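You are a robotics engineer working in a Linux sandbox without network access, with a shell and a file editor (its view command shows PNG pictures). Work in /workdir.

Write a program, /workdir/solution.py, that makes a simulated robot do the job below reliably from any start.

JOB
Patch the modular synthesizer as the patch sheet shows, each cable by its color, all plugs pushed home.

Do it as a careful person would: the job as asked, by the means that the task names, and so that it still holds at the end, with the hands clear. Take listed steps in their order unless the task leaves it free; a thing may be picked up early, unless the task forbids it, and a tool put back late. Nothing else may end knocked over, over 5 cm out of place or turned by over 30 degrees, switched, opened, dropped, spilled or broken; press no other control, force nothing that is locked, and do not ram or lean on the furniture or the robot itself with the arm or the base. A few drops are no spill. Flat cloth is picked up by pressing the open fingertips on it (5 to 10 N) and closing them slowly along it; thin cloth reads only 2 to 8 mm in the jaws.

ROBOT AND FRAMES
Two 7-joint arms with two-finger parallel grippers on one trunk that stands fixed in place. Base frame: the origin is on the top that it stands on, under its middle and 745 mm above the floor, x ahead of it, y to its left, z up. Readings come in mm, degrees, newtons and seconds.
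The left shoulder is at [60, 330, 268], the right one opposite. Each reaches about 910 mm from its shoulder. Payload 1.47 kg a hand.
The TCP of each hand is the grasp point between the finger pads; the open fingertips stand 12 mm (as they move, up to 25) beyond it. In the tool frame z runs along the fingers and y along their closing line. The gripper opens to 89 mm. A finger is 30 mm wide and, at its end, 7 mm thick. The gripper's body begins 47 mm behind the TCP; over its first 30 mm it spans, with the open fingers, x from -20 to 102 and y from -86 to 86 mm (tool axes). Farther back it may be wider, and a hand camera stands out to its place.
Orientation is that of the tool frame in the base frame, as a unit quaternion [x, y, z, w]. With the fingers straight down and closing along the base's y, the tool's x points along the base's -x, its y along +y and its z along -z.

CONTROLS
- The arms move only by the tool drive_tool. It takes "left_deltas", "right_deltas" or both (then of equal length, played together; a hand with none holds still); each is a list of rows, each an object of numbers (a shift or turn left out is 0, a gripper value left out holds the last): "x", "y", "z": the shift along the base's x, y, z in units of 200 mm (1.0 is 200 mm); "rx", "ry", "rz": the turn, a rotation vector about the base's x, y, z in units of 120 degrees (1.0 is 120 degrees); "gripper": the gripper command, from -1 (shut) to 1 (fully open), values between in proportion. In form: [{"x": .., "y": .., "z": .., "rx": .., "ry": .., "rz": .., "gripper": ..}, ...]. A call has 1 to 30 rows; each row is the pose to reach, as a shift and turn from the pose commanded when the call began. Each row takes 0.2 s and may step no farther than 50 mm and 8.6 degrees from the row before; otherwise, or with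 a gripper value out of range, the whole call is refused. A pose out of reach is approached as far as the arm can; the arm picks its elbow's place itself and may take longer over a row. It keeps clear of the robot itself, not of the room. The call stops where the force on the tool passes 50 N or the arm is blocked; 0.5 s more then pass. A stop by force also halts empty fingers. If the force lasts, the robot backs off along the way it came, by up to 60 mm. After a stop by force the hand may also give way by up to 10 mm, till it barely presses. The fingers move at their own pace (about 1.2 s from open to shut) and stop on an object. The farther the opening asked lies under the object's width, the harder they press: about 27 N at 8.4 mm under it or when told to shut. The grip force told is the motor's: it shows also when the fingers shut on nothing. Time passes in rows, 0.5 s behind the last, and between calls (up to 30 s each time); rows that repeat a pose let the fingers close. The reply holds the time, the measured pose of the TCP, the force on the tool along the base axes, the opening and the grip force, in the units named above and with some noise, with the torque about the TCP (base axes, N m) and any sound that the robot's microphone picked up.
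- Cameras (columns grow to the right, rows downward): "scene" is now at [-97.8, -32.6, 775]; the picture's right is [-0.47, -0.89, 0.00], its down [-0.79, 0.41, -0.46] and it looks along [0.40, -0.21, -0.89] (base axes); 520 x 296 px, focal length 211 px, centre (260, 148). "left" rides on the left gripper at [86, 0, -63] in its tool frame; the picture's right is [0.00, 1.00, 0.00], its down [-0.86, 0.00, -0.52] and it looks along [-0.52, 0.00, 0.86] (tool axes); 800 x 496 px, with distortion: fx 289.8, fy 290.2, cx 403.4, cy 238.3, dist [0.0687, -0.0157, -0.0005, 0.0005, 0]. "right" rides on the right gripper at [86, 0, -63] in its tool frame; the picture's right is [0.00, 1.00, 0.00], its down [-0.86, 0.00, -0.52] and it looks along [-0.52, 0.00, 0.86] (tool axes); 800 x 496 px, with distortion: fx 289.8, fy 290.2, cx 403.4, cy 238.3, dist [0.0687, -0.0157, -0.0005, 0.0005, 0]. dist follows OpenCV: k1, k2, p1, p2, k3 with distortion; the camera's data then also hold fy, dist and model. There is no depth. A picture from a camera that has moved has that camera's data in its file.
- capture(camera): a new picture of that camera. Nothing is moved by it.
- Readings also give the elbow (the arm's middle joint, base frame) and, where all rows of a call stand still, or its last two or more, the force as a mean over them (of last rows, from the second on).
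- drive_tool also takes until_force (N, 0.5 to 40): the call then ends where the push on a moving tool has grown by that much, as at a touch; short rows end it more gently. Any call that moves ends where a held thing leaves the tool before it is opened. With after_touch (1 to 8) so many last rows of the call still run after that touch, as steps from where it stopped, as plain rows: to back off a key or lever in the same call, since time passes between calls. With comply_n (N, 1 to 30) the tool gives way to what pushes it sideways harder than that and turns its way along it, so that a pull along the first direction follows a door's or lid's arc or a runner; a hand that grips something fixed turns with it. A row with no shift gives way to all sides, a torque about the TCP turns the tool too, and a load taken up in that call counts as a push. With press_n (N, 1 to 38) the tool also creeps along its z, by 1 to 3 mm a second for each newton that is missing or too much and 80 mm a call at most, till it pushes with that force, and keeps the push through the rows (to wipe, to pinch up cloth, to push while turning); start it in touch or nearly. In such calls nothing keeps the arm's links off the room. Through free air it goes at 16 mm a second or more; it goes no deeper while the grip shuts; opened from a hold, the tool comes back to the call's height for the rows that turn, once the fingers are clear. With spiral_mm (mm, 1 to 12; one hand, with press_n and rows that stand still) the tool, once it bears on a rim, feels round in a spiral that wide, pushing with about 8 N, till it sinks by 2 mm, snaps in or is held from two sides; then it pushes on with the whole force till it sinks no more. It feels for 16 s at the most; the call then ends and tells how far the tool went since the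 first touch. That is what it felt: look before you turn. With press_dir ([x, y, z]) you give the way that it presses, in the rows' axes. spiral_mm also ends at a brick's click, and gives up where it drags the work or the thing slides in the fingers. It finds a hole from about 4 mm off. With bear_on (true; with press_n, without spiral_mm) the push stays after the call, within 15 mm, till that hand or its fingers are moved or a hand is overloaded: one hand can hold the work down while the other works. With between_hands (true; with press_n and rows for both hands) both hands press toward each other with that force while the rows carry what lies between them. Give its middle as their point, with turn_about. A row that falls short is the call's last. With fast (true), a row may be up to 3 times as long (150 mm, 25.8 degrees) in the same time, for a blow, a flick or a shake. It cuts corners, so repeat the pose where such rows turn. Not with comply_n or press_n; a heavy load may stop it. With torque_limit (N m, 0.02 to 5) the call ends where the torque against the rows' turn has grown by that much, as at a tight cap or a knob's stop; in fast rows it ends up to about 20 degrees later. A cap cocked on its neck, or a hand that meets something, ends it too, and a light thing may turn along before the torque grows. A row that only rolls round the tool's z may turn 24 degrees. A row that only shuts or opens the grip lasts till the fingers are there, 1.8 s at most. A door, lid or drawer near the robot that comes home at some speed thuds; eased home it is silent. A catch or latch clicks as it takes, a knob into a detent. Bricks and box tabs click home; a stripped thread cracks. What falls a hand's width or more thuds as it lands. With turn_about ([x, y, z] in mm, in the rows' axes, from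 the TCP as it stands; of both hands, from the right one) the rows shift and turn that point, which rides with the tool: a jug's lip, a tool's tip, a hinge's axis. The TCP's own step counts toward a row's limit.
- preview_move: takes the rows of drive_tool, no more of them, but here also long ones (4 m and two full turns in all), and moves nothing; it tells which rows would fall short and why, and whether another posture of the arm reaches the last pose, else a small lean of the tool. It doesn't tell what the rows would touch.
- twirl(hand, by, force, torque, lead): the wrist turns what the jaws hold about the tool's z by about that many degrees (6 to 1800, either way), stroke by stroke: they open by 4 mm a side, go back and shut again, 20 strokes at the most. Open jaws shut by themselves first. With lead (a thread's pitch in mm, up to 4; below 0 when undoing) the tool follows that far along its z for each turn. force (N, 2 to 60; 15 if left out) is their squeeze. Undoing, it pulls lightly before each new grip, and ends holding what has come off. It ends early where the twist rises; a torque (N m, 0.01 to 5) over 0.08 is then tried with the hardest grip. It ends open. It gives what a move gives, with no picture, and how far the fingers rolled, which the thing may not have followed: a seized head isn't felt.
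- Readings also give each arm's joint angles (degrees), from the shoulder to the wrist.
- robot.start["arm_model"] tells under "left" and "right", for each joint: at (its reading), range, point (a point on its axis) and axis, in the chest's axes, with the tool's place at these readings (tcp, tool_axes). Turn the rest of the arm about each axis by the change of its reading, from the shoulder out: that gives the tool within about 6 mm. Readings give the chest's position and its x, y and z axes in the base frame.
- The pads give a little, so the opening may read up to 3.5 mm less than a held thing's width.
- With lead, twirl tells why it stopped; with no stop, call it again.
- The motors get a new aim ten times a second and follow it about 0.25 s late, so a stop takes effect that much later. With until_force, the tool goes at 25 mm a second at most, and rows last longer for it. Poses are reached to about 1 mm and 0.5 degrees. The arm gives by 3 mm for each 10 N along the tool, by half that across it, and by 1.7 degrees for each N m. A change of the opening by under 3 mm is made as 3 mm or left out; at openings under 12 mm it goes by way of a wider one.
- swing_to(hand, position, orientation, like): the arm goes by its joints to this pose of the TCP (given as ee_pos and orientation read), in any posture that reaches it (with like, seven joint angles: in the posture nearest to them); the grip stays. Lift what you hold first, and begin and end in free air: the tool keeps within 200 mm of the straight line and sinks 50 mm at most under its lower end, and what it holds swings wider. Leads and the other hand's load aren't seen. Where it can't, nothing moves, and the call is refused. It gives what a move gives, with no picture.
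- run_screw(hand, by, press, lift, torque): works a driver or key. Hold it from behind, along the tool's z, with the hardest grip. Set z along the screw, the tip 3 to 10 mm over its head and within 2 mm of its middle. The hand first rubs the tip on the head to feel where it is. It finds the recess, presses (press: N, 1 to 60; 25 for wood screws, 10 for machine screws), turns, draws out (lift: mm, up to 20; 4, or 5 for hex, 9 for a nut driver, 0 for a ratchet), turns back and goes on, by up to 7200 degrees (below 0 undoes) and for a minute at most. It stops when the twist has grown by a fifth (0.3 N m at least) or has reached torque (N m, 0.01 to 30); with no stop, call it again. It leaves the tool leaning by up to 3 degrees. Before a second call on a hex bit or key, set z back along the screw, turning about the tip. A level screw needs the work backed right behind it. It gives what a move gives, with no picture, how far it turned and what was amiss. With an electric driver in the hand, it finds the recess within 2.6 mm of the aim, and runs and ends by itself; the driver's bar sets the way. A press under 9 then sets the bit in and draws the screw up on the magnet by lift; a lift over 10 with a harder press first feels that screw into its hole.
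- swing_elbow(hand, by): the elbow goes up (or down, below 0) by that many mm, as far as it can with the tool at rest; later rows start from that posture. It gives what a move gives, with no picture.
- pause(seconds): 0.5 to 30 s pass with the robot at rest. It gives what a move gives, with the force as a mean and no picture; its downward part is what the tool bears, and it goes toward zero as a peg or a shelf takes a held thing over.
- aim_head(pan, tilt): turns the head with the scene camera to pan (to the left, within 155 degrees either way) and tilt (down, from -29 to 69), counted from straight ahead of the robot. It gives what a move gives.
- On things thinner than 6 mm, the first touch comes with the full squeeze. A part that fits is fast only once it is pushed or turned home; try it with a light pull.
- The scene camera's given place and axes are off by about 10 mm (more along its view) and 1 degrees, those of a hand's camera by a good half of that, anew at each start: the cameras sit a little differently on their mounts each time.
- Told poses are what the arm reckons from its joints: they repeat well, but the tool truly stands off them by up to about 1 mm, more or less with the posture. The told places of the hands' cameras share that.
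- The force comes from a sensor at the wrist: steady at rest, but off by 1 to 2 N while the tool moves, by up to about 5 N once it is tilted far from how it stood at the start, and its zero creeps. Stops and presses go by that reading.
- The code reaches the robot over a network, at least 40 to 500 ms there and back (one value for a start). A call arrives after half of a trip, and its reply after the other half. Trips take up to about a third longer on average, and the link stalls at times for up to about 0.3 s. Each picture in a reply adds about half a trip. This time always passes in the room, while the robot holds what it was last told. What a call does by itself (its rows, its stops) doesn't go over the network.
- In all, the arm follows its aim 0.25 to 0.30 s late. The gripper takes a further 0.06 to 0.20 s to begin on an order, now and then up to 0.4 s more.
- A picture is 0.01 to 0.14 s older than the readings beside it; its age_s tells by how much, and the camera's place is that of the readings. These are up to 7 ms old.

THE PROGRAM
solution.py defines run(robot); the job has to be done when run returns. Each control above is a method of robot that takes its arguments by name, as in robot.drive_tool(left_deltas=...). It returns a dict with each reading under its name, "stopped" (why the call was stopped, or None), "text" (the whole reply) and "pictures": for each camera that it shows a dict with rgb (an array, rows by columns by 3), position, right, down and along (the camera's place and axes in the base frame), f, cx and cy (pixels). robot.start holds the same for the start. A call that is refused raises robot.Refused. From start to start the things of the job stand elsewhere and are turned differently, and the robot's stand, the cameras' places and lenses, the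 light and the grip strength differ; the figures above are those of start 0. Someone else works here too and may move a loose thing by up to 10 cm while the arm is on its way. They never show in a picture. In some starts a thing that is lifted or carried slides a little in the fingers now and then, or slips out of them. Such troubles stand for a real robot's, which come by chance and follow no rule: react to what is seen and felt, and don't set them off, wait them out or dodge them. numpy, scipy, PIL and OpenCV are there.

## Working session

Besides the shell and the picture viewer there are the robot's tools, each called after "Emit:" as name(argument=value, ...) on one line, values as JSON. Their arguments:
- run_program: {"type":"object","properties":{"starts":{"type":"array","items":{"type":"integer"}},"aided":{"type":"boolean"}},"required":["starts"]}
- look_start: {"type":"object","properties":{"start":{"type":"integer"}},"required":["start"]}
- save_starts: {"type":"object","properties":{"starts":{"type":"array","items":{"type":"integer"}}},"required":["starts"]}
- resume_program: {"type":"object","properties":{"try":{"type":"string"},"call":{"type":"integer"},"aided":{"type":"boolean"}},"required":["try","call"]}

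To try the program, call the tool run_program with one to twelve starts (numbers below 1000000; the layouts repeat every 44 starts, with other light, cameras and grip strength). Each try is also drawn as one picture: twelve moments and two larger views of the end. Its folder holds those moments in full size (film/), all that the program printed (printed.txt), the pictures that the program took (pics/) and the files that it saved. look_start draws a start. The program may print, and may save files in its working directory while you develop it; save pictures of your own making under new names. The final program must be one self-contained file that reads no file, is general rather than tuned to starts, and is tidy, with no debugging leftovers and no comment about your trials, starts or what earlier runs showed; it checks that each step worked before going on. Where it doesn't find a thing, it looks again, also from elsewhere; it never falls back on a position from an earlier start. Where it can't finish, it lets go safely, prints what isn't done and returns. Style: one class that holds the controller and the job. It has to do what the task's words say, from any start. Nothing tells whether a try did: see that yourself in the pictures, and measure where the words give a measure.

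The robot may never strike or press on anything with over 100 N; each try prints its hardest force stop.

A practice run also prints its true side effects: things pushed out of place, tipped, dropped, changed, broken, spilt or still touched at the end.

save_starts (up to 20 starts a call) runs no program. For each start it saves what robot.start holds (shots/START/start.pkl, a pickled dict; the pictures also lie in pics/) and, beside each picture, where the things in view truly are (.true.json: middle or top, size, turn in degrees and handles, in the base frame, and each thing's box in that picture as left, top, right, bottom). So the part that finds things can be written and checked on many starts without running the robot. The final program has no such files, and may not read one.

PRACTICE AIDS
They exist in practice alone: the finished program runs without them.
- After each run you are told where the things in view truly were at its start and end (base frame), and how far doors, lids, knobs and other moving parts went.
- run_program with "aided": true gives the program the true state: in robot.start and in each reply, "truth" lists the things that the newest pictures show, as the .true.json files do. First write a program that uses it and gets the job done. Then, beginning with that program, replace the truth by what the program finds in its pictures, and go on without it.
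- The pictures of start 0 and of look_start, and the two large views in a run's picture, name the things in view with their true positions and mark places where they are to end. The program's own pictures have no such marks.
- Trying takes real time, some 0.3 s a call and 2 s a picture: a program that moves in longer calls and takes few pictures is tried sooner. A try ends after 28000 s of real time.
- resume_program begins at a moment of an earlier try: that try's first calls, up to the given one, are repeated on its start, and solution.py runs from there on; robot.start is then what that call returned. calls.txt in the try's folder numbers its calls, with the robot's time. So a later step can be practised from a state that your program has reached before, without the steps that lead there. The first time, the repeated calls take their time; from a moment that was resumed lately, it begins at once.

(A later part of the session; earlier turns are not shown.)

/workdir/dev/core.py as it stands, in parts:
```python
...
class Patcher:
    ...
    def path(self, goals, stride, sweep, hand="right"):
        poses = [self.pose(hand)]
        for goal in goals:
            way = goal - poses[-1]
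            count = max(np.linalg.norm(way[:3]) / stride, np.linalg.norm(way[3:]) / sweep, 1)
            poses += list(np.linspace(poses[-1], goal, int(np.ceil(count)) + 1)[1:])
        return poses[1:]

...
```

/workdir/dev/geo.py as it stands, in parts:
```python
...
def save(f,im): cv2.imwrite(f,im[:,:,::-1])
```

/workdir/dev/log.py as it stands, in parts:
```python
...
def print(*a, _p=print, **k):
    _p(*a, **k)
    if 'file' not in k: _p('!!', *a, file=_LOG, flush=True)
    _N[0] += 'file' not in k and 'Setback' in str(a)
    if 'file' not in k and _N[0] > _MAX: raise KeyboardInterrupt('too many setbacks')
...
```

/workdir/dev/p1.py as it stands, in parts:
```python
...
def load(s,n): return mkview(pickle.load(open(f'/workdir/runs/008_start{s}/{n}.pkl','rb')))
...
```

View /workdir/tmp/m.png

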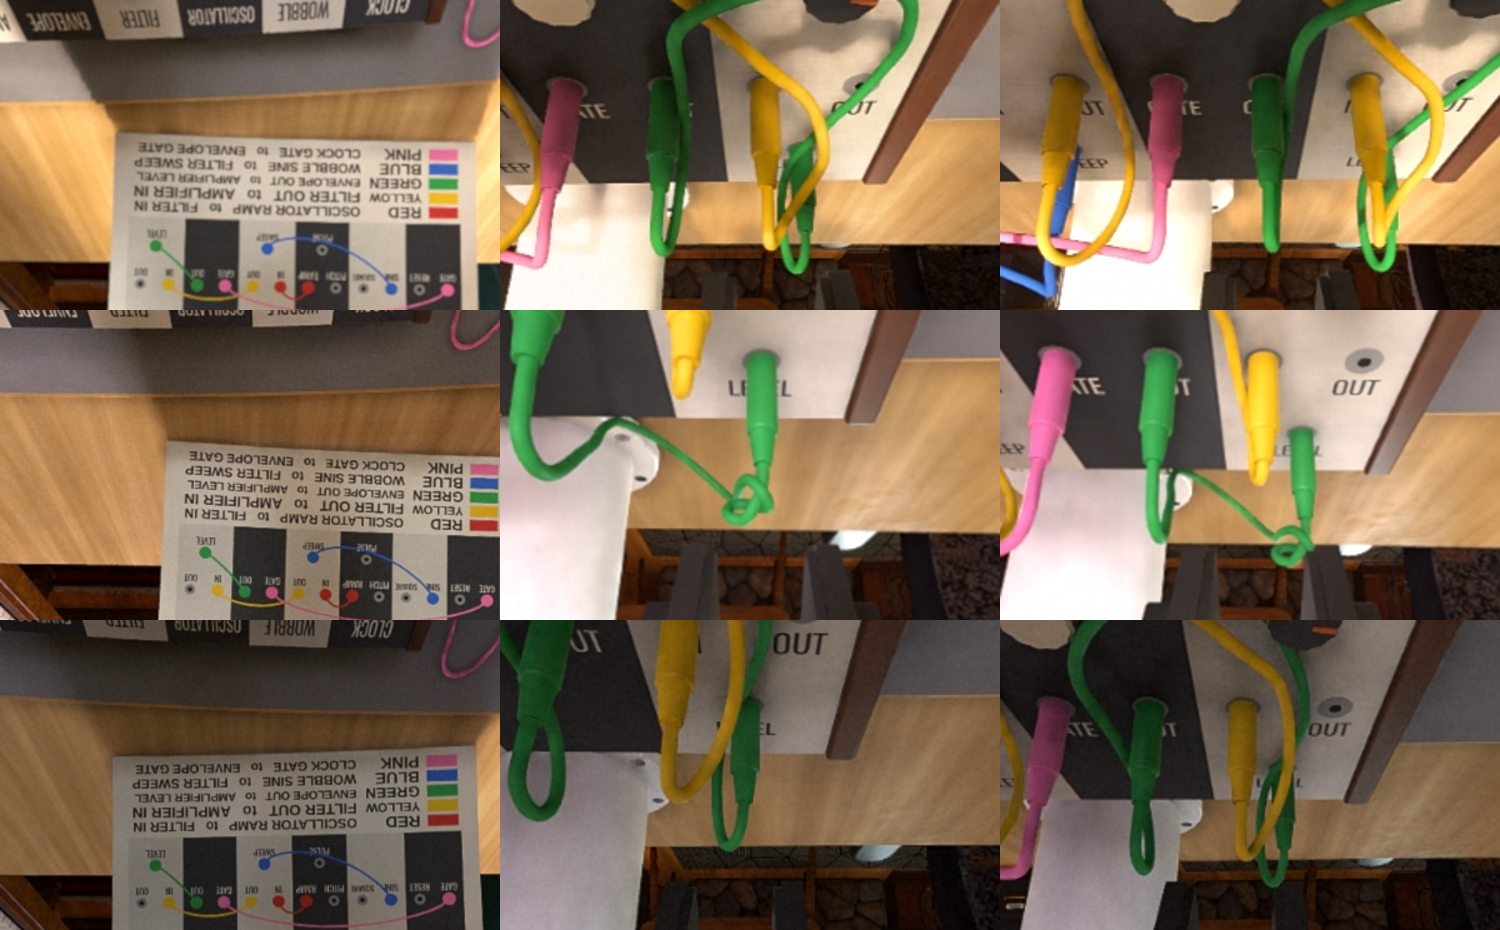

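Emit:
run_program(starts=[38,39,40,41,42,43])

```text
start 38: the program ran to its end; ended at 1100 s after 671 calls; force stops 0; side effects: none; picture: runs/034_start38/film.png
truly, at the start (base frame, mm): red synth cable middle [305.0, 38.0, 11.0]; yellow synth cable middle [293.0, -554.0, 11.0]; yellow synth plug middle [184.0, -535.0, 14.0], turned -91.0 degrees; yellow synth plug middle [183.0, -569.0, 14.0], turned -91.0 degrees; green synth cable middle [306.0, 106.0, 11.0]; green synth plug middle [197.0, 125.0, 14.0], turned -91.0 degrees; blue synth cable middle [291.0, -622.0, 11.0]; blue synth plug middle [182.0, -603.0, 14.0], turned -91.0 degrees; blue synth plug middle [182.0, -637.0, 14.0], turned -91.0 degrees; pink synth cable middle [303.0, -30.0, 11.0]; patch sheet middle [560.0, -188.0, 133.0], turned -85.0 degrees; synth kit board middle [278.0, -259.0, 5.0], turned -91.0 degrees; modular synthesizer middle [253.0, -291.0, 38.0], turned -91.0 degrees
truly, at the end (base frame, mm): red synth cable middle [270.0, -299.0, 84.0]; red synth plug middle [245.0, -275.0, 65.0], turned 98.0 degrees; red synth plug middle [244.0, -307.0, 65.0], turned 105.0 degrees; yellow synth cable middle [258.0, -389.0, 75.0]; yellow synth plug middle [243.0, -339.0, 65.0], turned -53.0 degrees; yellow synth plug middle [241.0, -435.0, 65.0], turned 102.0 degrees; green synth cable middle [241.0, -424.0, 74.0]; green synth plug middle [242.0, -403.0, 65.0], turned -65.0 degrees; green synth plug middle [197.0, -450.0, 65.0], turned 67.0 degrees; blue synth cable middle [235.0, -254.0, 84.0]; blue synth plug middle [247.0, -179.0, 65.0], turned 93.0 degrees; blue synth plug middle [200.0, -322.0, 65.0], turned 92.0 degrees; pink synth cable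 middle [234.0, -234.0, 94.0]; pink synth plug middle [248.0, -115.0, 65.0], turned 95.0 degrees; pink synth plug middle [243.0, -371.0, 65.0], turned -102.0 degrees; synth kit board middle [278.0, -259.0, 5.0], turned -91.0 degrees
truly, parts that move: piano eighth octave c key slides from 0 (shut) to 10 (open) mm: -0 at the start, -0 to -0 on the way, -0 at the end; piano seventh octave b key slides from 0 (shut) to 10 (open) mm: -0 at the start, -0 to -0 on the way, -0 at the end; piano seventh octave a key slides from 0 (shut) to 10 (open) mm: -0 at the start, -0 to -0 on the way, -0 at the end; piano seventh octave a sharp key slides from 0 (shut) to 10 (open) mm: -0 at the start, -0 to -0 on the way, -0 at the end; piano seventh octave g key slides from 0 (shut) to 10 (open) mm: -0 at the start, -0 to -0 on the way, -0 at the end; piano seventh octave g sharp key slides from 0 (shut) to 10 (open) mm: -0 at the start, -0 to -0 on the way, -0 at the end; piano seventh octave f key slides from 0 (shut) to 10 (open) mm: -0 at the start, -0 to -0 on the way, -0 at the end; piano seventh octave e key slides from 0 (shut) to 10 (open) mm: -0 at the start, -0 to -0 on the way, -0 at the end
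All cables are patched and pushed home.

start 39: the program ran to its end; ended at 1144 s after 662 calls; force stops 0; side effects: none; picture: runs/034_start39/film.png
truly, at the start (base frame, mm): red synth cable middle [322.0, -5.0, 11.0]; red synth plug middle [213.0, 16.0, 14.0], turned -92.0 degrees; red synth plug middle [212.0, -18.0, 14.0], turned -92.0 degrees; yellow synth cable middle [303.0, -597.0, 11.0]; yellow synth plug middle [194.0, -576.0, 14.0], turned -92.0 degrees; yellow synth plug middle [193.0, -610.0, 14.0], turned -92.0 degrees; green synth cable middle [324.0, 63.0, 11.0]; green synth plug middle [216.0, 84.0, 14.0], turned -92.0 degrees; green synth plug middle [214.0, 50.0, 14.0], turned -92.0 degrees; blue synth cable middle [300.0, -665.0, 11.0]; blue synth plug middle [192.0, -644.0, 14.0], turned -92.0 degrees; blue synth plug middle [191.0, -678.0, 14.0], turned -92.0 degrees; pink synth cable middle [319.0, -73.0, 11.0]; pink synth plug middle [211.0, -52.0, 14.0], turned -92.0 degrees; pink synth plug middle [210.0, -86.0, 14.0], turned -92.0 degrees; patch sheet middle [577.0, -244.0, 133.0], turned -89.0 degrees
truly, at the end (base frame, mm): red synth cable middle [287.0, -329.0, 80.0]; red synth plug middle [259.0, -317.0, 65.0], turned 101.0 degrees; red synth plug middle [258.0, -349.0, 65.0], turned 106.0 degrees; yellow synth cable middle [264.0, -429.0, 81.0]; yellow synth plug middle [257.0, -381.0, 65.0], turned -67.0 degrees; yellow synth plug middle [253.0, -477.0, 65.0], turned 92.0 degrees; green synth cable middle [259.0, -468.0, 75.0]; green synth plug middle [254.0, -445.0, 65.0], turned -67.0 degrees; green synth plug middle [209.0, -491.0, 65.0], turned 65.0 degrees; blue synth cable middle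 [195.0, -283.0, 70.0]; blue synth plug middle [262.0, -221.0, 65.0], turned -84.0 degrees; blue synth plug middle [213.0, -364.0, 65.0], turned 108.0 degrees; pink synth cable middle [250.0, -275.0, 97.0]; pink synth plug middle [264.0, -157.0, 65.0], turned 85.0 degrees; pink synth plug middle [256.0, -413.0, 65.0], turned -106.0 degrees; synth kit board middle [292.0, -301.0, 5.0], turned -92.0 degrees
truly, parts that move: piano eighth octave c key slides from 0 (shut) to 10 (open) mm: -0 at the start, -0 to -0 on the way, -0 at the end; piano seventh octave b key slides from 0 (shut) to 10 (open) mm: -0 at the start, -0 to -0 on the way, -0 at the end; piano seventh octave a key slides from 0 (shut) to 10 (open) mm: -0 at the start, -0 to -0 on the way, -0 at the end; piano seventh octave g key slides from 0 (shut) to 10 (open) mm: -0 at the start, -0 to -0 on the way, -0 at the end; piano seventh octave f key slides from 0 (shut) to 10 (open) mm: -0 at the start, -0 to -0 on the way, -0 at the end; piano seventh octave f sharp key slides from 0 (shut) to 10 (open) mm: -0 at the start, -0 to -0 on the way, -0 at the end; piano seventh octave e key slides from 0 (shut) to 10 (open) mm: -0 at the start, -0 to -0 on the way, -0 at the end; piano seventh octave d key slides from 0 (shut) to 10 (open) mm: -0 at the start, -0 to -0 on the way, -0 at the end
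All cables are patched and pushed home.

start 40: the program ran to its end; ended at 1309 s after 740 calls; force stops 0; side effects: none; picture: runs/034_start40/film.png
truly, at the start (base frame, mm): red synth cable middle [324.0, 42.0, 11.0]; red synth plug middle [216.0, 66.0, 14.0], turned -93.0 degrees; red synth plug middle [214.0, 32.0, 14.0], turned -93.0 degrees; yellow synth cable middle [290.0, -549.0, 11.0]; yellow synth plug middle [182.0, -525.0, 14.0], turned -93.0 degrees; yellow synth plug middle [180.0, -559.0, 14.0], turned -93.0 degrees; green synth cable middle [328.0, 110.0, 11.0]; green synth plug middle [220.0, 134.0, 14.0], turned -93.0 degrees; green synth plug middle [218.0, 100.0, 14.0], turned -93.0 degrees; blue synth cable middle [285.0, -617.0, 11.0]; blue synth plug middle [178.0, -593.0, 14.0], turned -93.0 degrees; blue synth plug middle [176.0, -627.0, 14.0], turned -93.0 degrees; pink synth cable middle [320.0, -26.0, 11.0]; pink synth plug middle [212.0, -2.0, 14.0], turned -93.0 degrees; pink synth plug middle [210.0, -36.0, 14.0], turned -93.0 degrees; modular synthesizer middle [260.0, -284.0, 38.0], turned -93.0 degrees
truly, at the end (base frame, mm): red synth cable middle [249.0, -242.0, 82.0]; red synth plug middle [251.0, -300.0, 65.0], turned -91.0 degrees; red synth plug middle [253.0, -268.0, 65.0], turned 102.0 degrees; yellow synth cable middle [266.0, -384.0, 74.0]; yellow synth plug middle [249.0, -332.0, 65.0], turned -65.0 degrees; green synth cable middle [191.0, -372.0, 90.0]; green synth plug middle [198.0, -441.0, 65.0], turned 38.0 degrees; blue synth cable middle [209.0, -234.0, 82.0]; blue synth plug middle [206.0, -313.0, 65.0], turned 79.0 degrees; pink synth cable middle [240.0, -232.0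, 80.0]; pink synth plug middle [247.0, -364.0, 65.0], turned -121.0 degrees; modular synthesizer middle [260.0, -284.0, 38.0], turned -93.0 degrees; synth kit board middle [287.0, -253.0, 5.0], turned -93.0 degrees; yellow band t-shirt middle [312.0, 308.0, 35.0], its own corners (two of the hem, then the upper outer ends) [[354.0, 335.0, 1.0], [314.0, 298.0, 1.0], [199.0, 335.0, 1.0], [282.0, 344.0, 1.0]], the middle of its top edge [280.0, 329.0, 59.0], 16% lying open; patch sheet middle [580.0, -249.0, 133.0], turned -91.0 degrees
truly, parts that move: piano eighth octave c key slides from 0 (shut) to 10 (open) mm: -0 at the start, -0 to -0 on the way, -0 at the end; piano seventh octave b key slides from 0 (shut) to 10 (open) mm: -0 at the start, -0 to -0 on the way, -0 at the end; piano seventh octave a key slides from 0 (shut) to 10 (open) mm: -0 at the start, -0 to -0 on the way, -0 at the end; piano seventh octave g key slides from 0 (shut) to 10 (open) mm: -0 at the start, -0 to -0 on the way, -0 at the end; piano seventh octave g sharp key slides from 0 (shut) to 10 (open) mm: -0 at the start, -0 to -0 on the way, -0 at the end; piano seventh octave f key slides from 0 (shut) to 10 (open) mm: -0 at the start, -0 to -0 on the way, -0 at the end; piano seventh octave f sharp key slides from 0 (shut) to 10 (open) mm: -0 at the start, -0 to -0 on the way, -0 at the end
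Setback: the right hand didn't get there (stopped in row 13 (right hand): the force on the tool changed by as much as was asked; the commanded pose now lies on the row's line, as far along as the tool got).
Setback: the right hand didn't get there (out of reach).
Setback: the right hand didn't get there (out of reach).
Setback: the right hand didn't get there (out of reach).
Setback: the right hand didn't get there (out of reach).
Setback: the right hand didn't get there (out of reach).
Setback: the right hand didn't get there (out of reach).
Setback: the right hand didn't get there (out of reach).
Setback: the right hand didn't get there (out of reach).
Setback: the right hand didn't get there (out of reach).
Setback: the right hand didn't get there (out of reach).
Setback: the right hand didn't get there (out of reach).
Setback: the right hand didn't get there (out of reach).
Setback: the right hand didn't get there (out of reach).
Setback: the right hand didn't get there (out of reach).
Setback: the right hand didn't get there (out of reach).
Setback: the right hand didn't get there (out of reach).
Setback: the right hand didn't get there (out of reach).
Setback: the right hand didn't get there (out of reach).
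Not done: the patch hasn't passed its last check.

start 41: the program ran to its end; ended at 2131 s after 1600 calls; force stops 0; side effects: none; picture: runs/034_start41/film.png
truly, at the start (base frame, mm): red synth cable middle [301.0, 19.0, 11.0]; red synth plug middle [192.0, 38.0, 14.0], turned -91.0 degrees; red synth plug middle [191.0, 4.0, 14.0], turned -91.0 degrees; yellow synth cable middle [291.0, -573.0, 11.0]; yellow synth plug middle [182.0, -554.0, 14.0], turned -91.0 degrees; yellow synth plug middle [181.0, -588.0, 14.0], turned -91.0 degrees; green synth cable middle [301.0, 87.0, 11.0]; green synth plug middle [193.0, 106.0, 14.0], turned -91.0 degrees; green synth plug middle [192.0, 72.0, 14.0], turned -91.0 degrees; blue synth cable middle [289.0, -641.0, 11.0]; blue synth plug middle [180.0, -622.0, 14.0], turned -91.0 degrees; blue synth plug middle [180.0, -656.0, 14.0], turned -91.0 degrees; pink synth cable middle [299.0, -49.0, 11.0]; pink synth plug middle [191.0, -30.0, 14.0], turned -91.0 degrees; pink synth plug middle [190.0, -64.0, 14.0], turned -91.0 degrees; patch sheet middle [572.0, -176.0, 133.0], turned -88.0 degrees
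truly, at the end (base frame, mm): red synth cable middle [247.0, -278.0, 84.0]; red synth plug middle [240.0, -297.0, 65.0], turned -95.0 degrees; red synth plug middle [239.0, -328.0, 65.0], turned 112.0 degrees; yellow synth cable middle [267.0, -417.0, 74.0]; yellow synth plug middle [238.0, -360.0, 65.0], turned -67.0 degrees; yellow synth plug middle [236.0, -456.0, 65.0], turned 111.0 degrees; green synth cable middle [230.0, -446.0, 80.0]; green synth plug middle [237.0, -425.0, 65.0], turned 117.0 degrees; green synth plug middle [191.0, -471.0, 65.0], turned 58.0 degrees; blue synth cable middle [226.0, -279.0, 81.0]; blue synth plug middle [242.0, -200.0, 65.0], turned 79.0 degrees; blue synth plug middle [195.0, -343.0, 65.0], turned 93.0 degrees; pink synth cable middle [229.0, -255.0, 90.0]; pink synth plug middle [244.0, -137.0, 65.0], turned 76.0 degrees; pink synth plug middle [237.0, -392.0, 65.0], turned -108.0 degrees; synth kit board middle [275.0, -277.0, 5.0], turned -91.0 degrees
truly, parts that move: piano eighth octave c key slides from 0 (shut) to 10 (open) mm: -0 at the start, -0 to -0 on the way, -0 at the end; piano seventh octave b key slides from 0 (shut) to 10 (open) mm: -0 at the start, -0 to -0 on the way, -0 at the end; piano seventh octave a key slides from 0 (shut) to 10 (open) mm: -0 at the start, -0 to -0 on the way, -0 at the end; piano seventh octave g key slides from 0 (shut) to 10 (open) mm: -0 at the start, -0 to -0 on the way, -0 at the end; piano seventh octave a sharp key slides from 0 (shut) to 10 (open) mm: -0 at the start, -0 to -0 on the way, -0 at the end; piano seventh octave g sharp key slides from 0 (shut) to 10 (open) mm: -0 at the start, -0 to -0 on the way, -0 at the end; piano seventh octave f sharp key slides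 from 0 (shut) to 10 (open) mm: -0 at the start, -0 to -0 on the way, -0 at the end; piano seventh octave f key slides from 0 (shut) to 10 (open) mm: -0 at the start, -0 to -0 on the way, -0 at the end
Setback: the plug in ENVELOPE OUT isn't home.
Setback: the plug in ENVELOPE OUT isn't home.
Setback: the plug in ENVELOPE OUT isn't home.
Setback: the plug in ENVELOPE OUT isn't home.
Setback: the plug in ENVELOPE OUT isn't home.
Setback: the plug in ENVELOPE OUT isn't home.
Setback: the plug in ENVELOPE OUT isn't home.
Setback: the plug in ENVELOPE OUT isn't home.
Setback: the right hand didn't get there (stopped in row 5 (right hand): the force on the tool changed by as much as was asked; the commanded pose now lies on the row's line, as far along as the tool got).
Setback: the right hand didn't get there (stopped in row 5 (right hand): the force on the tool changed by as much as was asked; the commanded pose now lies on the row's line, as far along as the tool got).
Setback: the plug in FILTER IN isn't home.
Setback: the plug in FILTER OUT isn't home.
Setback: the plug in ENVELOPE GATE isn't home.
Setback: the pin doesn't find ENVELOPE OUT.
Setback: the plug in ENVELOPE OUT isn't home.
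Setback: the plug in FILTER OUT isn't home.
Setback: the plug in ENVELOPE GATE isn't home.
Setback: the plug in ENVELOPE OUT isn't home.
All cables are patched and pushed home.

start 42: the program ran to its end; ended at 2001 s after 1212 calls; force stops 0; side effects: none; picture: runs/034_start42/film.png
truly, at the start (base frame, mm): red synth cable middle [319.0, 31.0, 11.0]; red synth plug middle [211.0, 54.0, 14.0], turned -93.0 degrees; red synth plug middle [209.0, 20.0, 14.0], turned -93.0 degrees; yellow synth cable middle [289.0, -560.0, 11.0]; yellow synth plug middle [181.0, -538.0, 14.0], turned -93.0 degrees; yellow synth plug middle [179.0, -571.0, 14.0], turned -93.0 degrees; green synth cable middle [322.0, 99.0, 11.0]; green synth plug middle [214.0, 122.0, 14.0], turned -93.0 degrees; green synth plug middle [212.0, 88.0, 14.0], turned -93.0 degrees; blue synth cable middle [286.0, -628.0, 11.0]; blue synth plug middle [178.0, -605.0, 14.0], turned -93.0 degrees; blue synth plug middle [176.0, -639.0, 14.0], turned -93.0 degrees; pink synth cable middle [315.0, -37.0, 11.0]; pink synth plug middle [207.0, -14.0, 14.0], turned -93.0 degrees; pink synth plug middle [206.0, -48.0, 14.0], turned -93.0 degrees; patch sheet middle [572.0, -182.0, 133.0], turned -93.0 degrees
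truly, at the end (base frame, mm): red synth cable middle [263.0, -257.0, 83.0]; red synth plug middle [248.0, -279.0, 65.0], turned -98.0 degrees; red synth plug middle [246.0, -311.0, 65.0], turned 93.0 degrees; yellow synth cable middle [239.0, -402.0, 75.0]; yellow synth plug middle [244.0, -343.0, 65.0], turned -103.0 degrees; yellow synth plug middle [239.0, -439.0, 65.0], turned 98.0 degrees; green synth cable middle [225.0, -443.0, 72.0]; green synth plug middle [240.0, -407.0, 65.0], turned -92.0 degrees; green synth plug middle [194.0, -452.0, 65.0], turned 99.0 degrees; blue synth cable middle [239.0, -260.0, 79.0]; blue synth plug middle [253.0, -183.0, 65.0], turned 74.0 degrees; blue synth plug middle [201.0, -324.0, 65.0], turned 78.0 degrees; pink synth cable middle [236.0, -237.0, 86.0]; pink synth plug middle [257.0, -119.0, 65.0], turned 56.0 degrees; pink synth plug middle [242.0, -375.0, 65.0], turned -108.0 degrees; synth kit board middle [283.0, -264.0, 5.0], turned -93.0 degrees
truly, parts that move: piano eighth octave c key slides from 0 (shut) to 10 (open) mm: -0 at the start, -0 to -0 on the way, -0 at the end; piano seventh octave b key slides from 0 (shut) to 10 (open) mm: -0 at the start, -0 to -0 on the way, -0 at the end; piano seventh octave a key slides from 0 (shut) to 10 (open) mm: -0 at the start, -0 to -0 on the way, -0 at the end; piano seventh octave g key slides from 0 (shut) to 10 (open) mm: -0 at the start, -0 to -0 on the way, -0 at the end
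Setback: the right hand didn't get there (out of reach).
Setback: the plug in AMPLIFIER LEVEL isn't home.
Setback: the plug in AMPLIFIER LEVEL isn't home.
Setback: the plug in AMPLIFIER LEVEL isn't home.
Setback: the right hand didn't get there (stopped in row 5 (right hand): the force on the tool changed by as much as was asked; the commanded pose now lies on the row's line, as far along as the tool got).
Setback: the right hand didn't get there (stopped in row 5 (right hand): the force on the tool changed by as much as was asked; the commanded pose now lies on the row's line, as far along as the tool got).
Setback: the plug in FILTER IN isn't home.
Setback: the plug in FILTER OUT isn't home.
Setback: the plug in ENVELOPE GATE isn't home.
Setback: the plug in FILTER IN isn't home.
Setback: the plug in ENVELOPE GATE isn't home.
All cables are patched and pushed home.

start 43: the program ran to its end; ended at 1587 s after 790 calls; force stops 0; side effects: none; picture: runs/034_start43/film.png
truly, at the start (base frame, mm): red synth cable middle [306.0, 51.0, 11.0]; yellow synth cable middle [292.0, -541.0, 11.0]; yellow synth plug middle [184.0, -522.0, 14.0], turned -91.0 degrees; yellow synth plug middle [183.0, -556.0, 14.0], turned -91.0 degrees; green synth cable middle [307.0, 119.0, 11.0]; blue synth cable middle [290.0, -609.0, 11.0]; blue synth plug middle [182.0, -590.0, 14.0], turned -91.0 degrees; blue synth plug middle [181.0, -624.0, 14.0], turned -91.0 degrees; pink synth cable middle [304.0, -18.0, 11.0]; patch sheet middle [583.0, -256.0, 133.0], turned -91.0 degrees; synth kit board middle [279.0, -246.0, 5.0], turned -91.0 degrees; modular synthesizer middle [253.0, -278.0, 38.0], turned -91.0 degrees
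truly, at the end (base frame, mm): red synth cable middle [263.0, -278.0, 85.0]; red synth plug middle [244.0, -294.0, 65.0], turned -95.0 degrees; red synth plug middle [245.0, -262.0, 65.0], turned 99.0 degrees; yellow synth cable middle [245.0, -373.0, 77.0]; yellow synth plug middle [244.0, -326.0, 65.0], turned -66.0 degrees; yellow synth plug middle [242.0, -422.0, 65.0], turned 103.0 degrees; green synth cable middle [198.0, -410.0, 130.0]; green synth plug middle [197.0, -437.0, 65.0], turned 71.0 degrees; green synth plug middle [242.0, -390.0, 65.0], turned 118.0 degrees; blue synth cable middle [244.0, -253.0, 79.0]; blue synth plug middle [247.0, -166.0, 65.0], turned 90.0 degrees; blue synth plug middle [200.0, -309.0, 65.0], turned 75.0 degrees; pink synth cable middle [229.0, -227.0, 93.0]; pink synth plug middle [249.0, -102.0, 65.0], turned 96.0 degrees; pink synth plug middle [243.0, -358.0, 65.0], turned -122.0 degrees; synth kit board middle [279.0, -246.0, 5.0], turned -91.0 degrees
truly, parts that move: piano eighth octave c key slides from 0 (shut) to 10 (open) mm: -0 at the start, -0 to -0 on the way, -0 at the end; piano seventh octave b key slides from 0 (shut) to 10 (open) mm: -0 at the start, -0 to -0 on the way, -0 at the end; piano seventh octave a key slides from 0 (shut) to 10 (open) mm: -0 at the start, -0 to -0 on the way, -0 at the end; piano seventh octave g key slides from 0 (shut) to 10 (open) mm: -0 at the start, -0 to -0 on the way, -0 at the end; piano seventh octave g sharp key slides from 0 (shut) to 10 (open) mm: -0 at the start, -0 to -0 on the way, -0 at the end; piano seventh octave f key slides from 0 (shut) to 10 (open) mm: -0 at the start, -0 to -0 on the way, -0 at the end; piano seventh octave f sharp key slides from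 0 (shut) to 10 (open) mm: -0 at the start, -0 to -0 on the way, -0 at the end; piano seventh octave e key slides from 0 (shut) to 10 (open) mm: -0 at the start, -0 to -0 on the way, -0 at the end
Setback: the right hand didn't get there (out of reach).
Setback: the right hand didn't get there (out of reach).
Setback: the green cable isn't in the fingers.
Setback: the green cable hung against the arm.
All cables are patched and pushed home.
```

View /workdir/runs/034_start40/film.png

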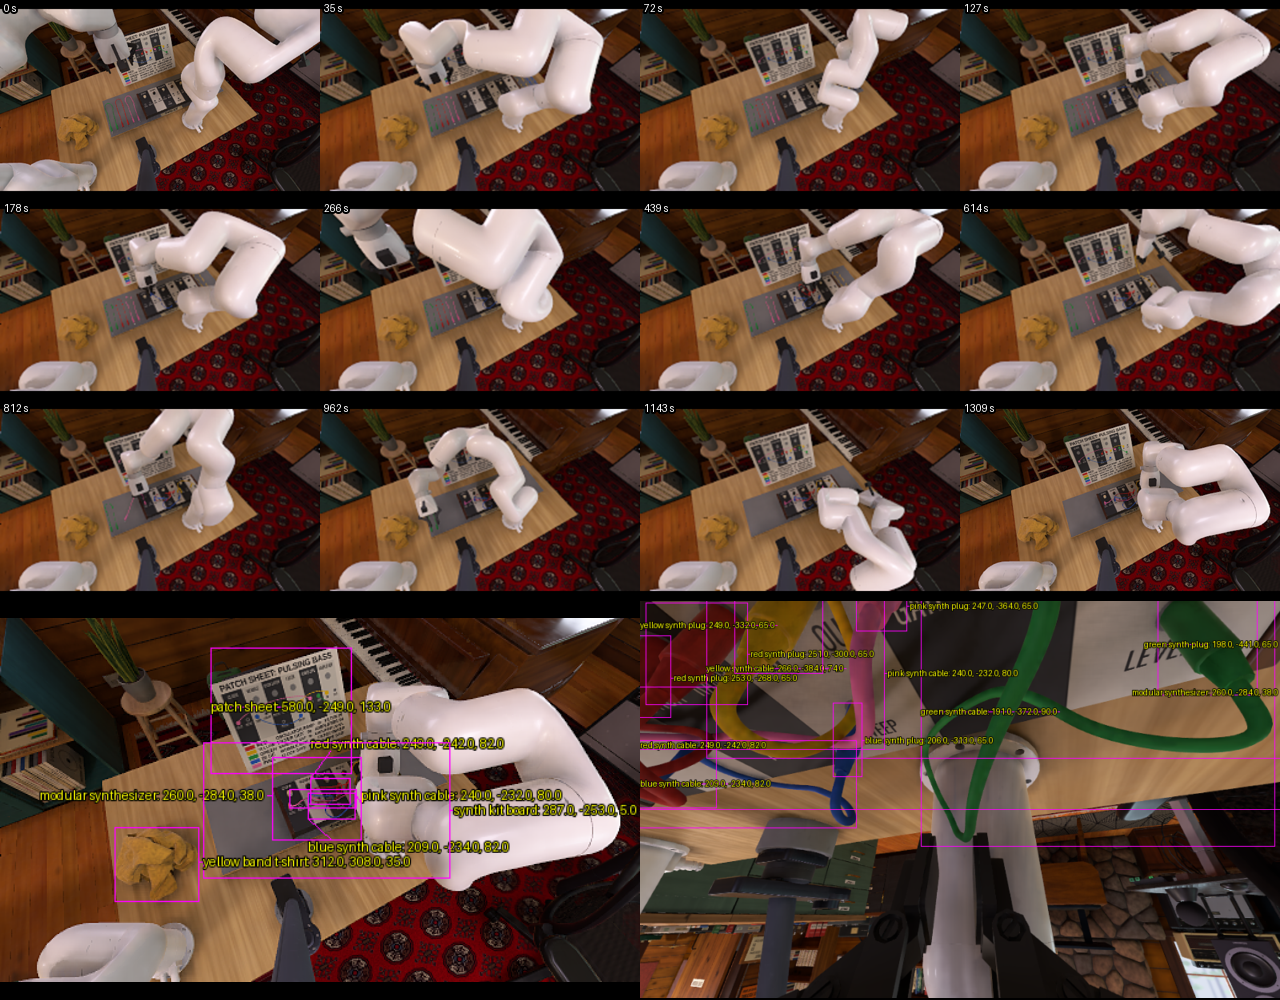

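```bash
cd /workdir; tail -150 runs/034_start40/calls.txt | awk '{printf "%s %s %s | ", $1,$2,substr($4,1,7)} NR%8==0{print ""}'; echo; ls runs/034_start40/pics | tail -8; cat runs/034_start40/pics/$(ls runs/034_start40/pics | grep json | tail -1)
```

```text
591 1105.5 capture | 592 1106.5 drive_t | 593 1106.6 capture | 594 1107.8 drive_t | 595 1107.9 capture | 596 1108.9 drive_t | 597 1109.1 capture | 598 1111.0 drive_t | 
599 1113.7 drive_t | 600 1114.6 drive_t | 601 1115.5 drive_t | 602 1116.4 drive_t | 603 1117.3 drive_t | 604 1118.4 drive_t | 605 1119.2 drive_t | 606 1120.7 drive_t | 
607 1123.0 drive_t | 608 1124.9 drive_t | 609 1125.1 capture | 610 1126.6 drive_t | 611 1126.8 capture | 612 1128.4 drive_t | 613 1128.5 capture | 614 1132.4 preview | 
615 1134.1 drive_t | 616 1137.9 drive_t | 617 1138.1 capture | 618 1139.4 drive_t | 619 1140.5 drive_t | 620 1143.2 drive_t | 621 1144.1 drive_t | 622 1145.5 drive_t | 
623 1147.0 drive_t | 624 1161.0 drive_t | 625 1163.5 drive_t | 626 1165.7 drive_t | 627 1165.9 capture | 628 1166.8 drive_t | 629 1167.0 capture | 630 1168.3 drive_t | 
631 1168.4 capture | 632 1169.4 drive_t | 633 1169.6 capture | 634 1171.6 drive_t | 635 1173.6 drive_t | 636 1191.5 drive_t | 637 1192.3 drive_t | 638 1193.2 drive_t | 
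639 1194.1 drive_t | 640 1195.0 drive_t | 641 1196.7 drive_t | 642 1198.6 drive_t | 643 1200.0 drive_t | 644 1200.9 drive_t | 645 1201.8 drive_t | 646 1202.7 drive_t | 
647 1203.6 drive_t | 648 1204.5 drive_t | 649 1205.4 drive_t | 650 1206.3 drive_t | 651 1207.1 drive_t | 652 1208.0 drive_t | 653 1208.9 drive_t | 654 1210.6 drive_t | 
655 1212.1 drive_t | 656 1213.6 drive_t | 657 1213.8 capture | 658 1215.0 drive_t | 659 1217.1 drive_t | 660 1219.6 drive_t | 661 1221.2 drive_t | 662 1222.7 drive_t | 
663 1223.5 drive_t | 664 1224.4 drive_t | 665 1225.3 drive_t | 666 1226.2 drive_t | 667 1227.1 drive_t | 668 1228.0 drive_t | 669 1228.8 drive_t | 670 1229.7 drive_t | 
671 1230.6 drive_t | 672 1231.5 drive_t | 673 1232.4 drive_t | 674 1234.1 drive_t | 675 1235.6 drive_t | 676 1237.7 drive_t | 677 1237.8 capture | 678 1239.3 drive_t | 
679 1239.5 capture | 680 1241.1 drive_t | 681 1241.3 capture | 682 1242.8 drive_t | 683 1243.0 capture | 684 1244.4 drive_t | 685 1244.6 capture | 686 1246.0 drive_t | 
687 1246.2 capture | 688 1248.0 drive_t | 689 1248.2 capture | 690 1249.8 drive_t | 691 1250.0 capture | 692 1251.4 drive_t | 693 1251.6 capture | 694 1253.6 drive_t | 
695 1253.7 capture | 696 1255.2 drive_t | 697 1255.3 capture | 698 1256.8 drive_t | 699 1257.0 capture | 700 1262.2 drive_t | 701 1264.1 drive_t | 702 1264.2 capture | 
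703 1266.6 drive_t | 704 1266.8 capture | 705 1269.3 drive_t | 706 1269.5 capture | 707 1272.1 drive_t | 708 1272.2 capture | 709 1274.6 drive_t | 710 1274.8 capture | 
711 1277.1 preview | 712 1278.8 drive_t | 713 1282.9 drive_t | 714 1285.5 drive_t | 715 1286.8 drive_t | 716 1287.7 drive_t | 717 1288.5 drive_t | 718 1289.4 drive_t | 
719 1290.3 drive_t | 720 1291.2 drive_t | 721 1292.1 drive_t | 722 1293.0 drive_t | 723 1293.8 drive_t | 724 1294.7 drive_t | 725 1295.6 drive_t | 726 1296.5 drive_t | 
727 1297.4 drive_t | 728 1298.3 drive_t | 729 1299.2 drive_t | 730 1300.0 drive_t | 731 1300.9 drive_t | 732 1301.8 drive_t | 733 1302.7 drive_t | 734 1303.6 drive_t | 
735 1304.5 drive_t | 736 1305.3 drive_t | 737 1306.2 drive_t | 738 1307.1 drive_t | 739 1308.0 drive_t | 740 1308.9 drive_t | 
760_right.json
760_right.png
763_right.json
763_right.png
765_right.json
765_right.png
767_right.json
767_right.png
{"position": [237.7, -476.0, 284.4], "right": [-1.0, 0.0035, -0.0041], "down": [0.0009, 0.858, 0.5136], "along": [0.0053, 0.5136, -0.858], "f": 289.8, "cx": 403.4, "cy": 238.3, "fy": 290.2, "dist": [0.0687, -0.0157, -0.0005, 0.0005, 0], "model": "radial", "age_s": 0.035}
```

```bash
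cd /workdir; cat > dev/pl.py <<'E'
"""pl.py run from to : list captures (call, pic number, camera place) of a final-file run"""
import sys,glob,re,json,numpy as np
def caps(r):
    calls=[l.split() for l in open(f'/workdir/runs/{r}/calls.txt') if l[0].isdigit()]
    c=[(int(x[0]),float(x[1])) for x in calls if x[-1]=='capture']
    ps=sorted((f for f in glob.glob(f'/workdir/runs/{r}/pics/*.png') if not re.search(r'/0+_',f)),key=lambda f:int(re.findall(r'(\d+)_\w+\.png',f)[0]))
    assert len(c)==len(ps),(len(c),len(ps))
    out=[]
    for (n,t),p in zip(c,ps):
        j=json.load(open(p[:-3]+'json')); right,down,along=(np.array(j[k]) for k in('right','down','along'))
        x=-0.856*down-0.517*along; z=-0.517*down+0.856*along
        tcp=np.array(j['position'])-86*x+63*z
        out.append((n,t,p,tcp,np.degrees(np.arctan2(right[0],-right[1])),np.degrees(np.arccos(np.clip(-z[2],-1,1)))))
    return out
if __name__=='__main__':
    a,b=map(int,sys.argv[2:4])
    print(' | '.join(f'{n}: {p[0]:.0f},{p[1]:.0f},{p[2]:.0f} y{y:.0f} t{ti:.0f}' for n,t,_,p,y,ti in caps(sys.argv[1]) if a<=n<=b))
E
cat > dev/pv.py <<'E'
"""pv.py run cols scale[:crop] calls..."""
import sys; sys.path.insert(0,'/workdir/dev')
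from pl import caps
from PIL import Image, ImageDraw
r,cols,sc=sys.argv[1:4]; cols=int(cols); crop=(0,0,800,496)
if ':' in sc: sc,c=sc.split(':'); crop=tuple(map(int,c.split(',')))
sc=float(sc); C={c[0]:c for c in caps(r)}; ns=list(map(int,sys.argv[4:]))
w,h=int((crop[2]-crop[0])*sc),int((crop[3]-crop[1])*sc)
im=Image.new('RGB',(w*cols,h*-(-len(ns)//cols)))
for i,n in enumerate(ns):
    x=Image.open(C[n][2]).crop(crop).resize((w,h),Image.BICUBIC); ImageDraw.Draw(x).text((3,3),str(n),fill=(0,255,255)); im.paste(x,(w*(i%cols),h*(i//cols)))
im.save('/workdir/tmp/m.png')
E
python3 dev/pl.py 034_start41 480 1600
```

```text
484: 265,-412,155 y-1 t18 | 486: 265,-403,144 y-1 t12 | 488: 265,-384,133 y-1 t24 | 490: 266,-392,123 y-1 t30 | 514: 267,-394,150 y-1 t35 | 534: 272,-139,150 y-1 t35 | 537: 290,-44,271 y-0 t0 | 539: 284,-314,270 y0 t0 | 541: 282,-564,270 y0 t0 | 543: 290,-9,186 y0 t0 | 545: 256,56,201 y-0 t1 | 551: 293,120,187 y0 t0 | 556: 215,69,71 y179 t60 | 571: 206,-501,154 y-31 t18 | 573: 212,-491,143 y-31 t12 | 575: 220,-476,133 y-31 t24 | 577: 217,-484,123 y-31 t30 | 590: 281,-554,186 y-0 t0 | 592: 246,-618,200 y-0 t0 | 594: 282,-684,187 y0 t0 | 599: 204,-603,71 y-158 t60 | 610: 265,-404,154 y-1 t18 | 612: 265,-415,144 y-1 t12 | 614: 264,-432,133 y-1 t24 | 616: 264,-425,123 y-1 t30 | 643: 268,-426,150 y-1 t35 | 645: 267,-398,150 y-1 t35 | 647: 266,-453,150 y-1 t35 | 671: 221,-473,149 y-1 t35 | 673: 223,-444,150 y-1 t35 | 675: 221,-502,150 y-1 t35 | 697: 267,-426,150 y-1 t35 | 699: 267,-397,149 y-1 t35 | 701: 267,-455,150 y-1 t35 | 711: 256,-407,159 y-1 t18 | 713: 254,-414,147 y-1 t12 | 715: 254,-433,135 y-1 t24 | 717: 253,-424,126 y-1 t30 | 744: 267,-426,150 y-1 t35 | 746: 267,-398,149 y-1 t35 | 748: 266,-454,150 y-1 t35 | 768: 267,-426,150 y-1 t35 | 770: 268,-397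,150 y-1 t35 | 772: 266,-455,149 y-1 t35 | 782: 254,-405,157 y-1 t18 | 784: 254,-414,147 y-1 t12 | 786: 254,-433,137 y-1 t24 | 788: 254,-424,127 y-1 t30 | 815: 267,-426,150 y-1 t35 | 817: 268,-398,150 y-1 t35 | 819: 266,-454,150 y-1 t35 | 839: 266,-426,150 y-1 t35 | 841: 268,-398,149 y-1 t35 | 843: 266,-454,150 y-1 t35 | 853: 255,-404,156 y-1 t18 | 855: 254,-414,147 y-1 t12 | 857: 255,-432,136 y-1 t24 | 859: 254,-424,126 y-1 t30 | 888: 268,-426,150 y-1 t35 | 890: 267,-398,150 y-1 t35 | 892: 267,-454,149 y-1 t35 | 913: 268,-426,150 y-1 t35 | 915: 267,-397,150 y-1 t35 | 917: 267,-455,150 y-1 t35 | 921: 223,-473,150 y-1 t35 | 923: 223,-445,150 y-1 t35 | 925: 221,-502,149 y-1 t35 | 927: 265,-457,150 y-1 t35 | 929: 267,-430,150 y-1 t35 | 931: 266,-485,149 y-1 t35 | 933: 267,-394,150 y-1 t35 | 935: 269,-365,150 y-1 t35 | 937: 267,-422,149 y-1 t35 | 939: 268,-362,150 y-1 t35 | 941: 269,-334,150 y-1 t35 | 943: 268,-390,150 y-1 t35 | 945: 224,-345,149 y-1 t35 | 947: 225,-316,151 y-1 t35 | 949: 224,-374,150 y-1 t35 | 951: 268,-330,150 y-1 t35 | 953: 270,-301,150 y-1 t35 | 955: 268,-358,149 y-1 t35 | 957: 270,-298,150 y-1 t35 | 959: 270,-271,150 y-1 t35 | 961: 272,-201,149 y-1 t35 | 963: 273,-138,150 y-1 t35 | 966: 241,-271,220 y90 t0 | 968: 242,-271,221 y45 t0 | 970: 241,-331,221 y0 t0 | 972: 242,-392,220 y-45 t0 | 974: 241,-391,220 y-90 t0 | 976: 280,-565,270 y0 t0 | 978: 284,-313,271 y0 t0 | 980: 290,-45,270 y0 t0 | 1012: 225,-345,150 y-1 t35 | 1014: 225,-317,149 y-1 t35 | 1016: 224,-373,150 y-1 t35 | 1039: 269,-330,150 y-1 t35 | 1041: 269,-301,149 y-1 t35 | 1043: 268,-359,150 y-1 t35 | 1064: 269,-329,150 y-1 t35 | 1082: 268,-362,150 y-1 t35 | 1084: 268,-333,149 y-1 t35 | 1086: 268,-391,150 y-1 t35 | 1110: 268,-362,150 y-1 t35 | 1112: 268,-333,149 y-1 t35 | 1130: 267,-394,150 y-1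 t35 | 1132: 268,-366,150 y-1 t35 | 1134: 267,-422,150 y-1 t35 | 1159: 267,-394,150 y-1 t35 | 1182: 222,-473,149 y-1 t35 | 1184: 223,-446,150 y-1 t35 | 1186: 222,-501,150 y-1 t35 | 1194: 260,-411,159 y-16 t19 | 1196: 257,-417,147 y-16 t12 | 1198: 251,-435,136 y-16 t24 | 1200: 254,-428,126 y-16 t30 | 1205: 251,-444,162 y-1 t18 | 1207: 251,-434,151 y-1 t12 | 1209: 250,-417,140 y-1 t24 | 1211: 250,-424,130 y-1 t30 | 1216: 251,-444,161 y-1 t18 | 1218: 251,-435,151 y-1 t12 | 1220: 251,-417,140 y-1 t24 | 1222: 251,-422,130 y-1 t30 | 1227: 251,-445,161 y-1 t18 | 1229: 251,-433,151 y-1 t12 | 1231: 252,-416,141 y-1 t24 | 1233: 251,-424,129 y-1 t30 | 1248: 281,-530,185 y-0 t0 | 1250: 327,-465,201 y-0 t0 | 1252: 282,-400,186 y0 t0 | 1257: 175,-579,74 y-131 t42 | 1268: 262,-398,150 y14 t18 | 1270: 264,-409,140 y14 t12 | 1272: 269,-425,129 y14 t24 | 1274: 266,-418,119 y14 t30 | 1302: 266,-426,150 y-1 t35 | 1304: 266,-398,150 y-1 t35 | 1306: 267,-454,150 y-1 t35 | 1330: 267,-426,151 y-1 t35 | 1332: 267,-397,149 y-1 t35 | 1334: 221,-474,150 y-1 t35 | 1336: 223,-444,150 y-1 t35 | 1338: 221,-502,150 y-1 t35 | 1340: 266,-458,150 y-1 t35 | 1342: 267,-429,149 y-1 t35 | 1344: 266,-485,149 y-1 t35 | 1346: 267,-425,150 y-1 t35 | 1348: 267,-398,150 y-1 t35 | 1350: 266,-454,150 y-1 t35 | 1352: 267,-393,150 y-1 t35 | 1354: 267,-366,150 y-1 t35 | 1356: 267,-423,150 y-1 t35 | 1358: 268,-362,150 y-1 t35 | 1360: 268,-334,150 y-1 t35 | 1362: 267,-391,149 y-1 t35 | 1364: 225,-345,150 y-1 t35 | 1366: 225,-317,149 y-1 t35 | 1368: 225,-373,150 y-1 t35 | 1370: 269,-330,149 y-1 t35 | 1372: 269,-302,151 y-1 t35 | 1374: 268,-359,149 y-1 t35 | 1376: 269,-297,149 y-1 t35 | 1378: 271,-202,150 y-1 t35 | 1380: 272,-139,150 y-1 t35 | 1383: 241,-270,220 y90 t0 | 1385: 242,-271,221 y45 t0 | 1387: 242,-331,221 y0 t1 |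 1389: 241,-392,221 y-45 t0 | 1391: 241,-392,221 y-90 t0 | 1393: 282,-564,270 y0 t0 | 1395: 284,-313,271 y0 t0 | 1397: 290,-44,271 y0 t0 | 1419: 268,-362,149 y-1 t35 | 1421: 269,-334,149 y-1 t35 | 1423: 267,-391,150 y-1 t35 | 1447: 268,-362,150 y-1 t35 | 1470: 267,-394,150 y-1 t35 | 1472: 268,-366,149 y-1 t35 | 1474: 267,-422,150 y-1 t35 | 1494: 267,-394,150 y-1 t35 | 1520: 267,-426,150 y-1 t35 | 1522: 268,-398,150 y-1 t35 | 1524: 266,-455,150 y-1 t35 | 1549: 267,-426,149 y-1 t35 | 1551: 267,-398,149 y-1 t35 | 1553: 267,-454,150 y-1 t35 | 1555: 221,-473,150 y-1 t35 | 1557: 223,-445,150 y-1 t35 | 1559: 221,-501,150 y-1 t35 | 1561: 267,-457,151 y-1 t35 | 1563: 267,-425,149 y-1 t35 | 1565: 267,-398,149 y-1 t35 | 1567: 267,-394,151 y-1 t35 | 1569: 268,-362,150 y-1 t35 | 1571: 224,-345,149 y-1 t35 | 1573: 224,-317,150 y-1 t35 | 1575: 224,-373,150 y-1 t35 | 1577: 269,-329,149 y-1 t35 | 1579: 269,-298,150 y-1 t35 | 1581: 270,-202,150 y-1 t35 | 1583: 272,-138,150 y-1 t35 | 1586: 242,-271,220 y90 t0 | 1588: 241,-271,221 y45 t0 | 1590: 242,-331,220 y0 t0 | 1592: 242,-393,221 y-45 t0 | 1594: 241,-391,220 y-90 t0 | 1596: 281,-565,270 y0 t0 | 1598: 284,-313,271 y0 t1 | 1600: 290,-44,271 y0 t0
```

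```bash
cd /workdir; python3 dev/pv.py 034_start41 5 1.0:250,110,550,330 514 643 645 647 671 697 744 768 815 888 921 927 933 939 945 951 1064 1110 1159 1330
```

```text
(no output)
```

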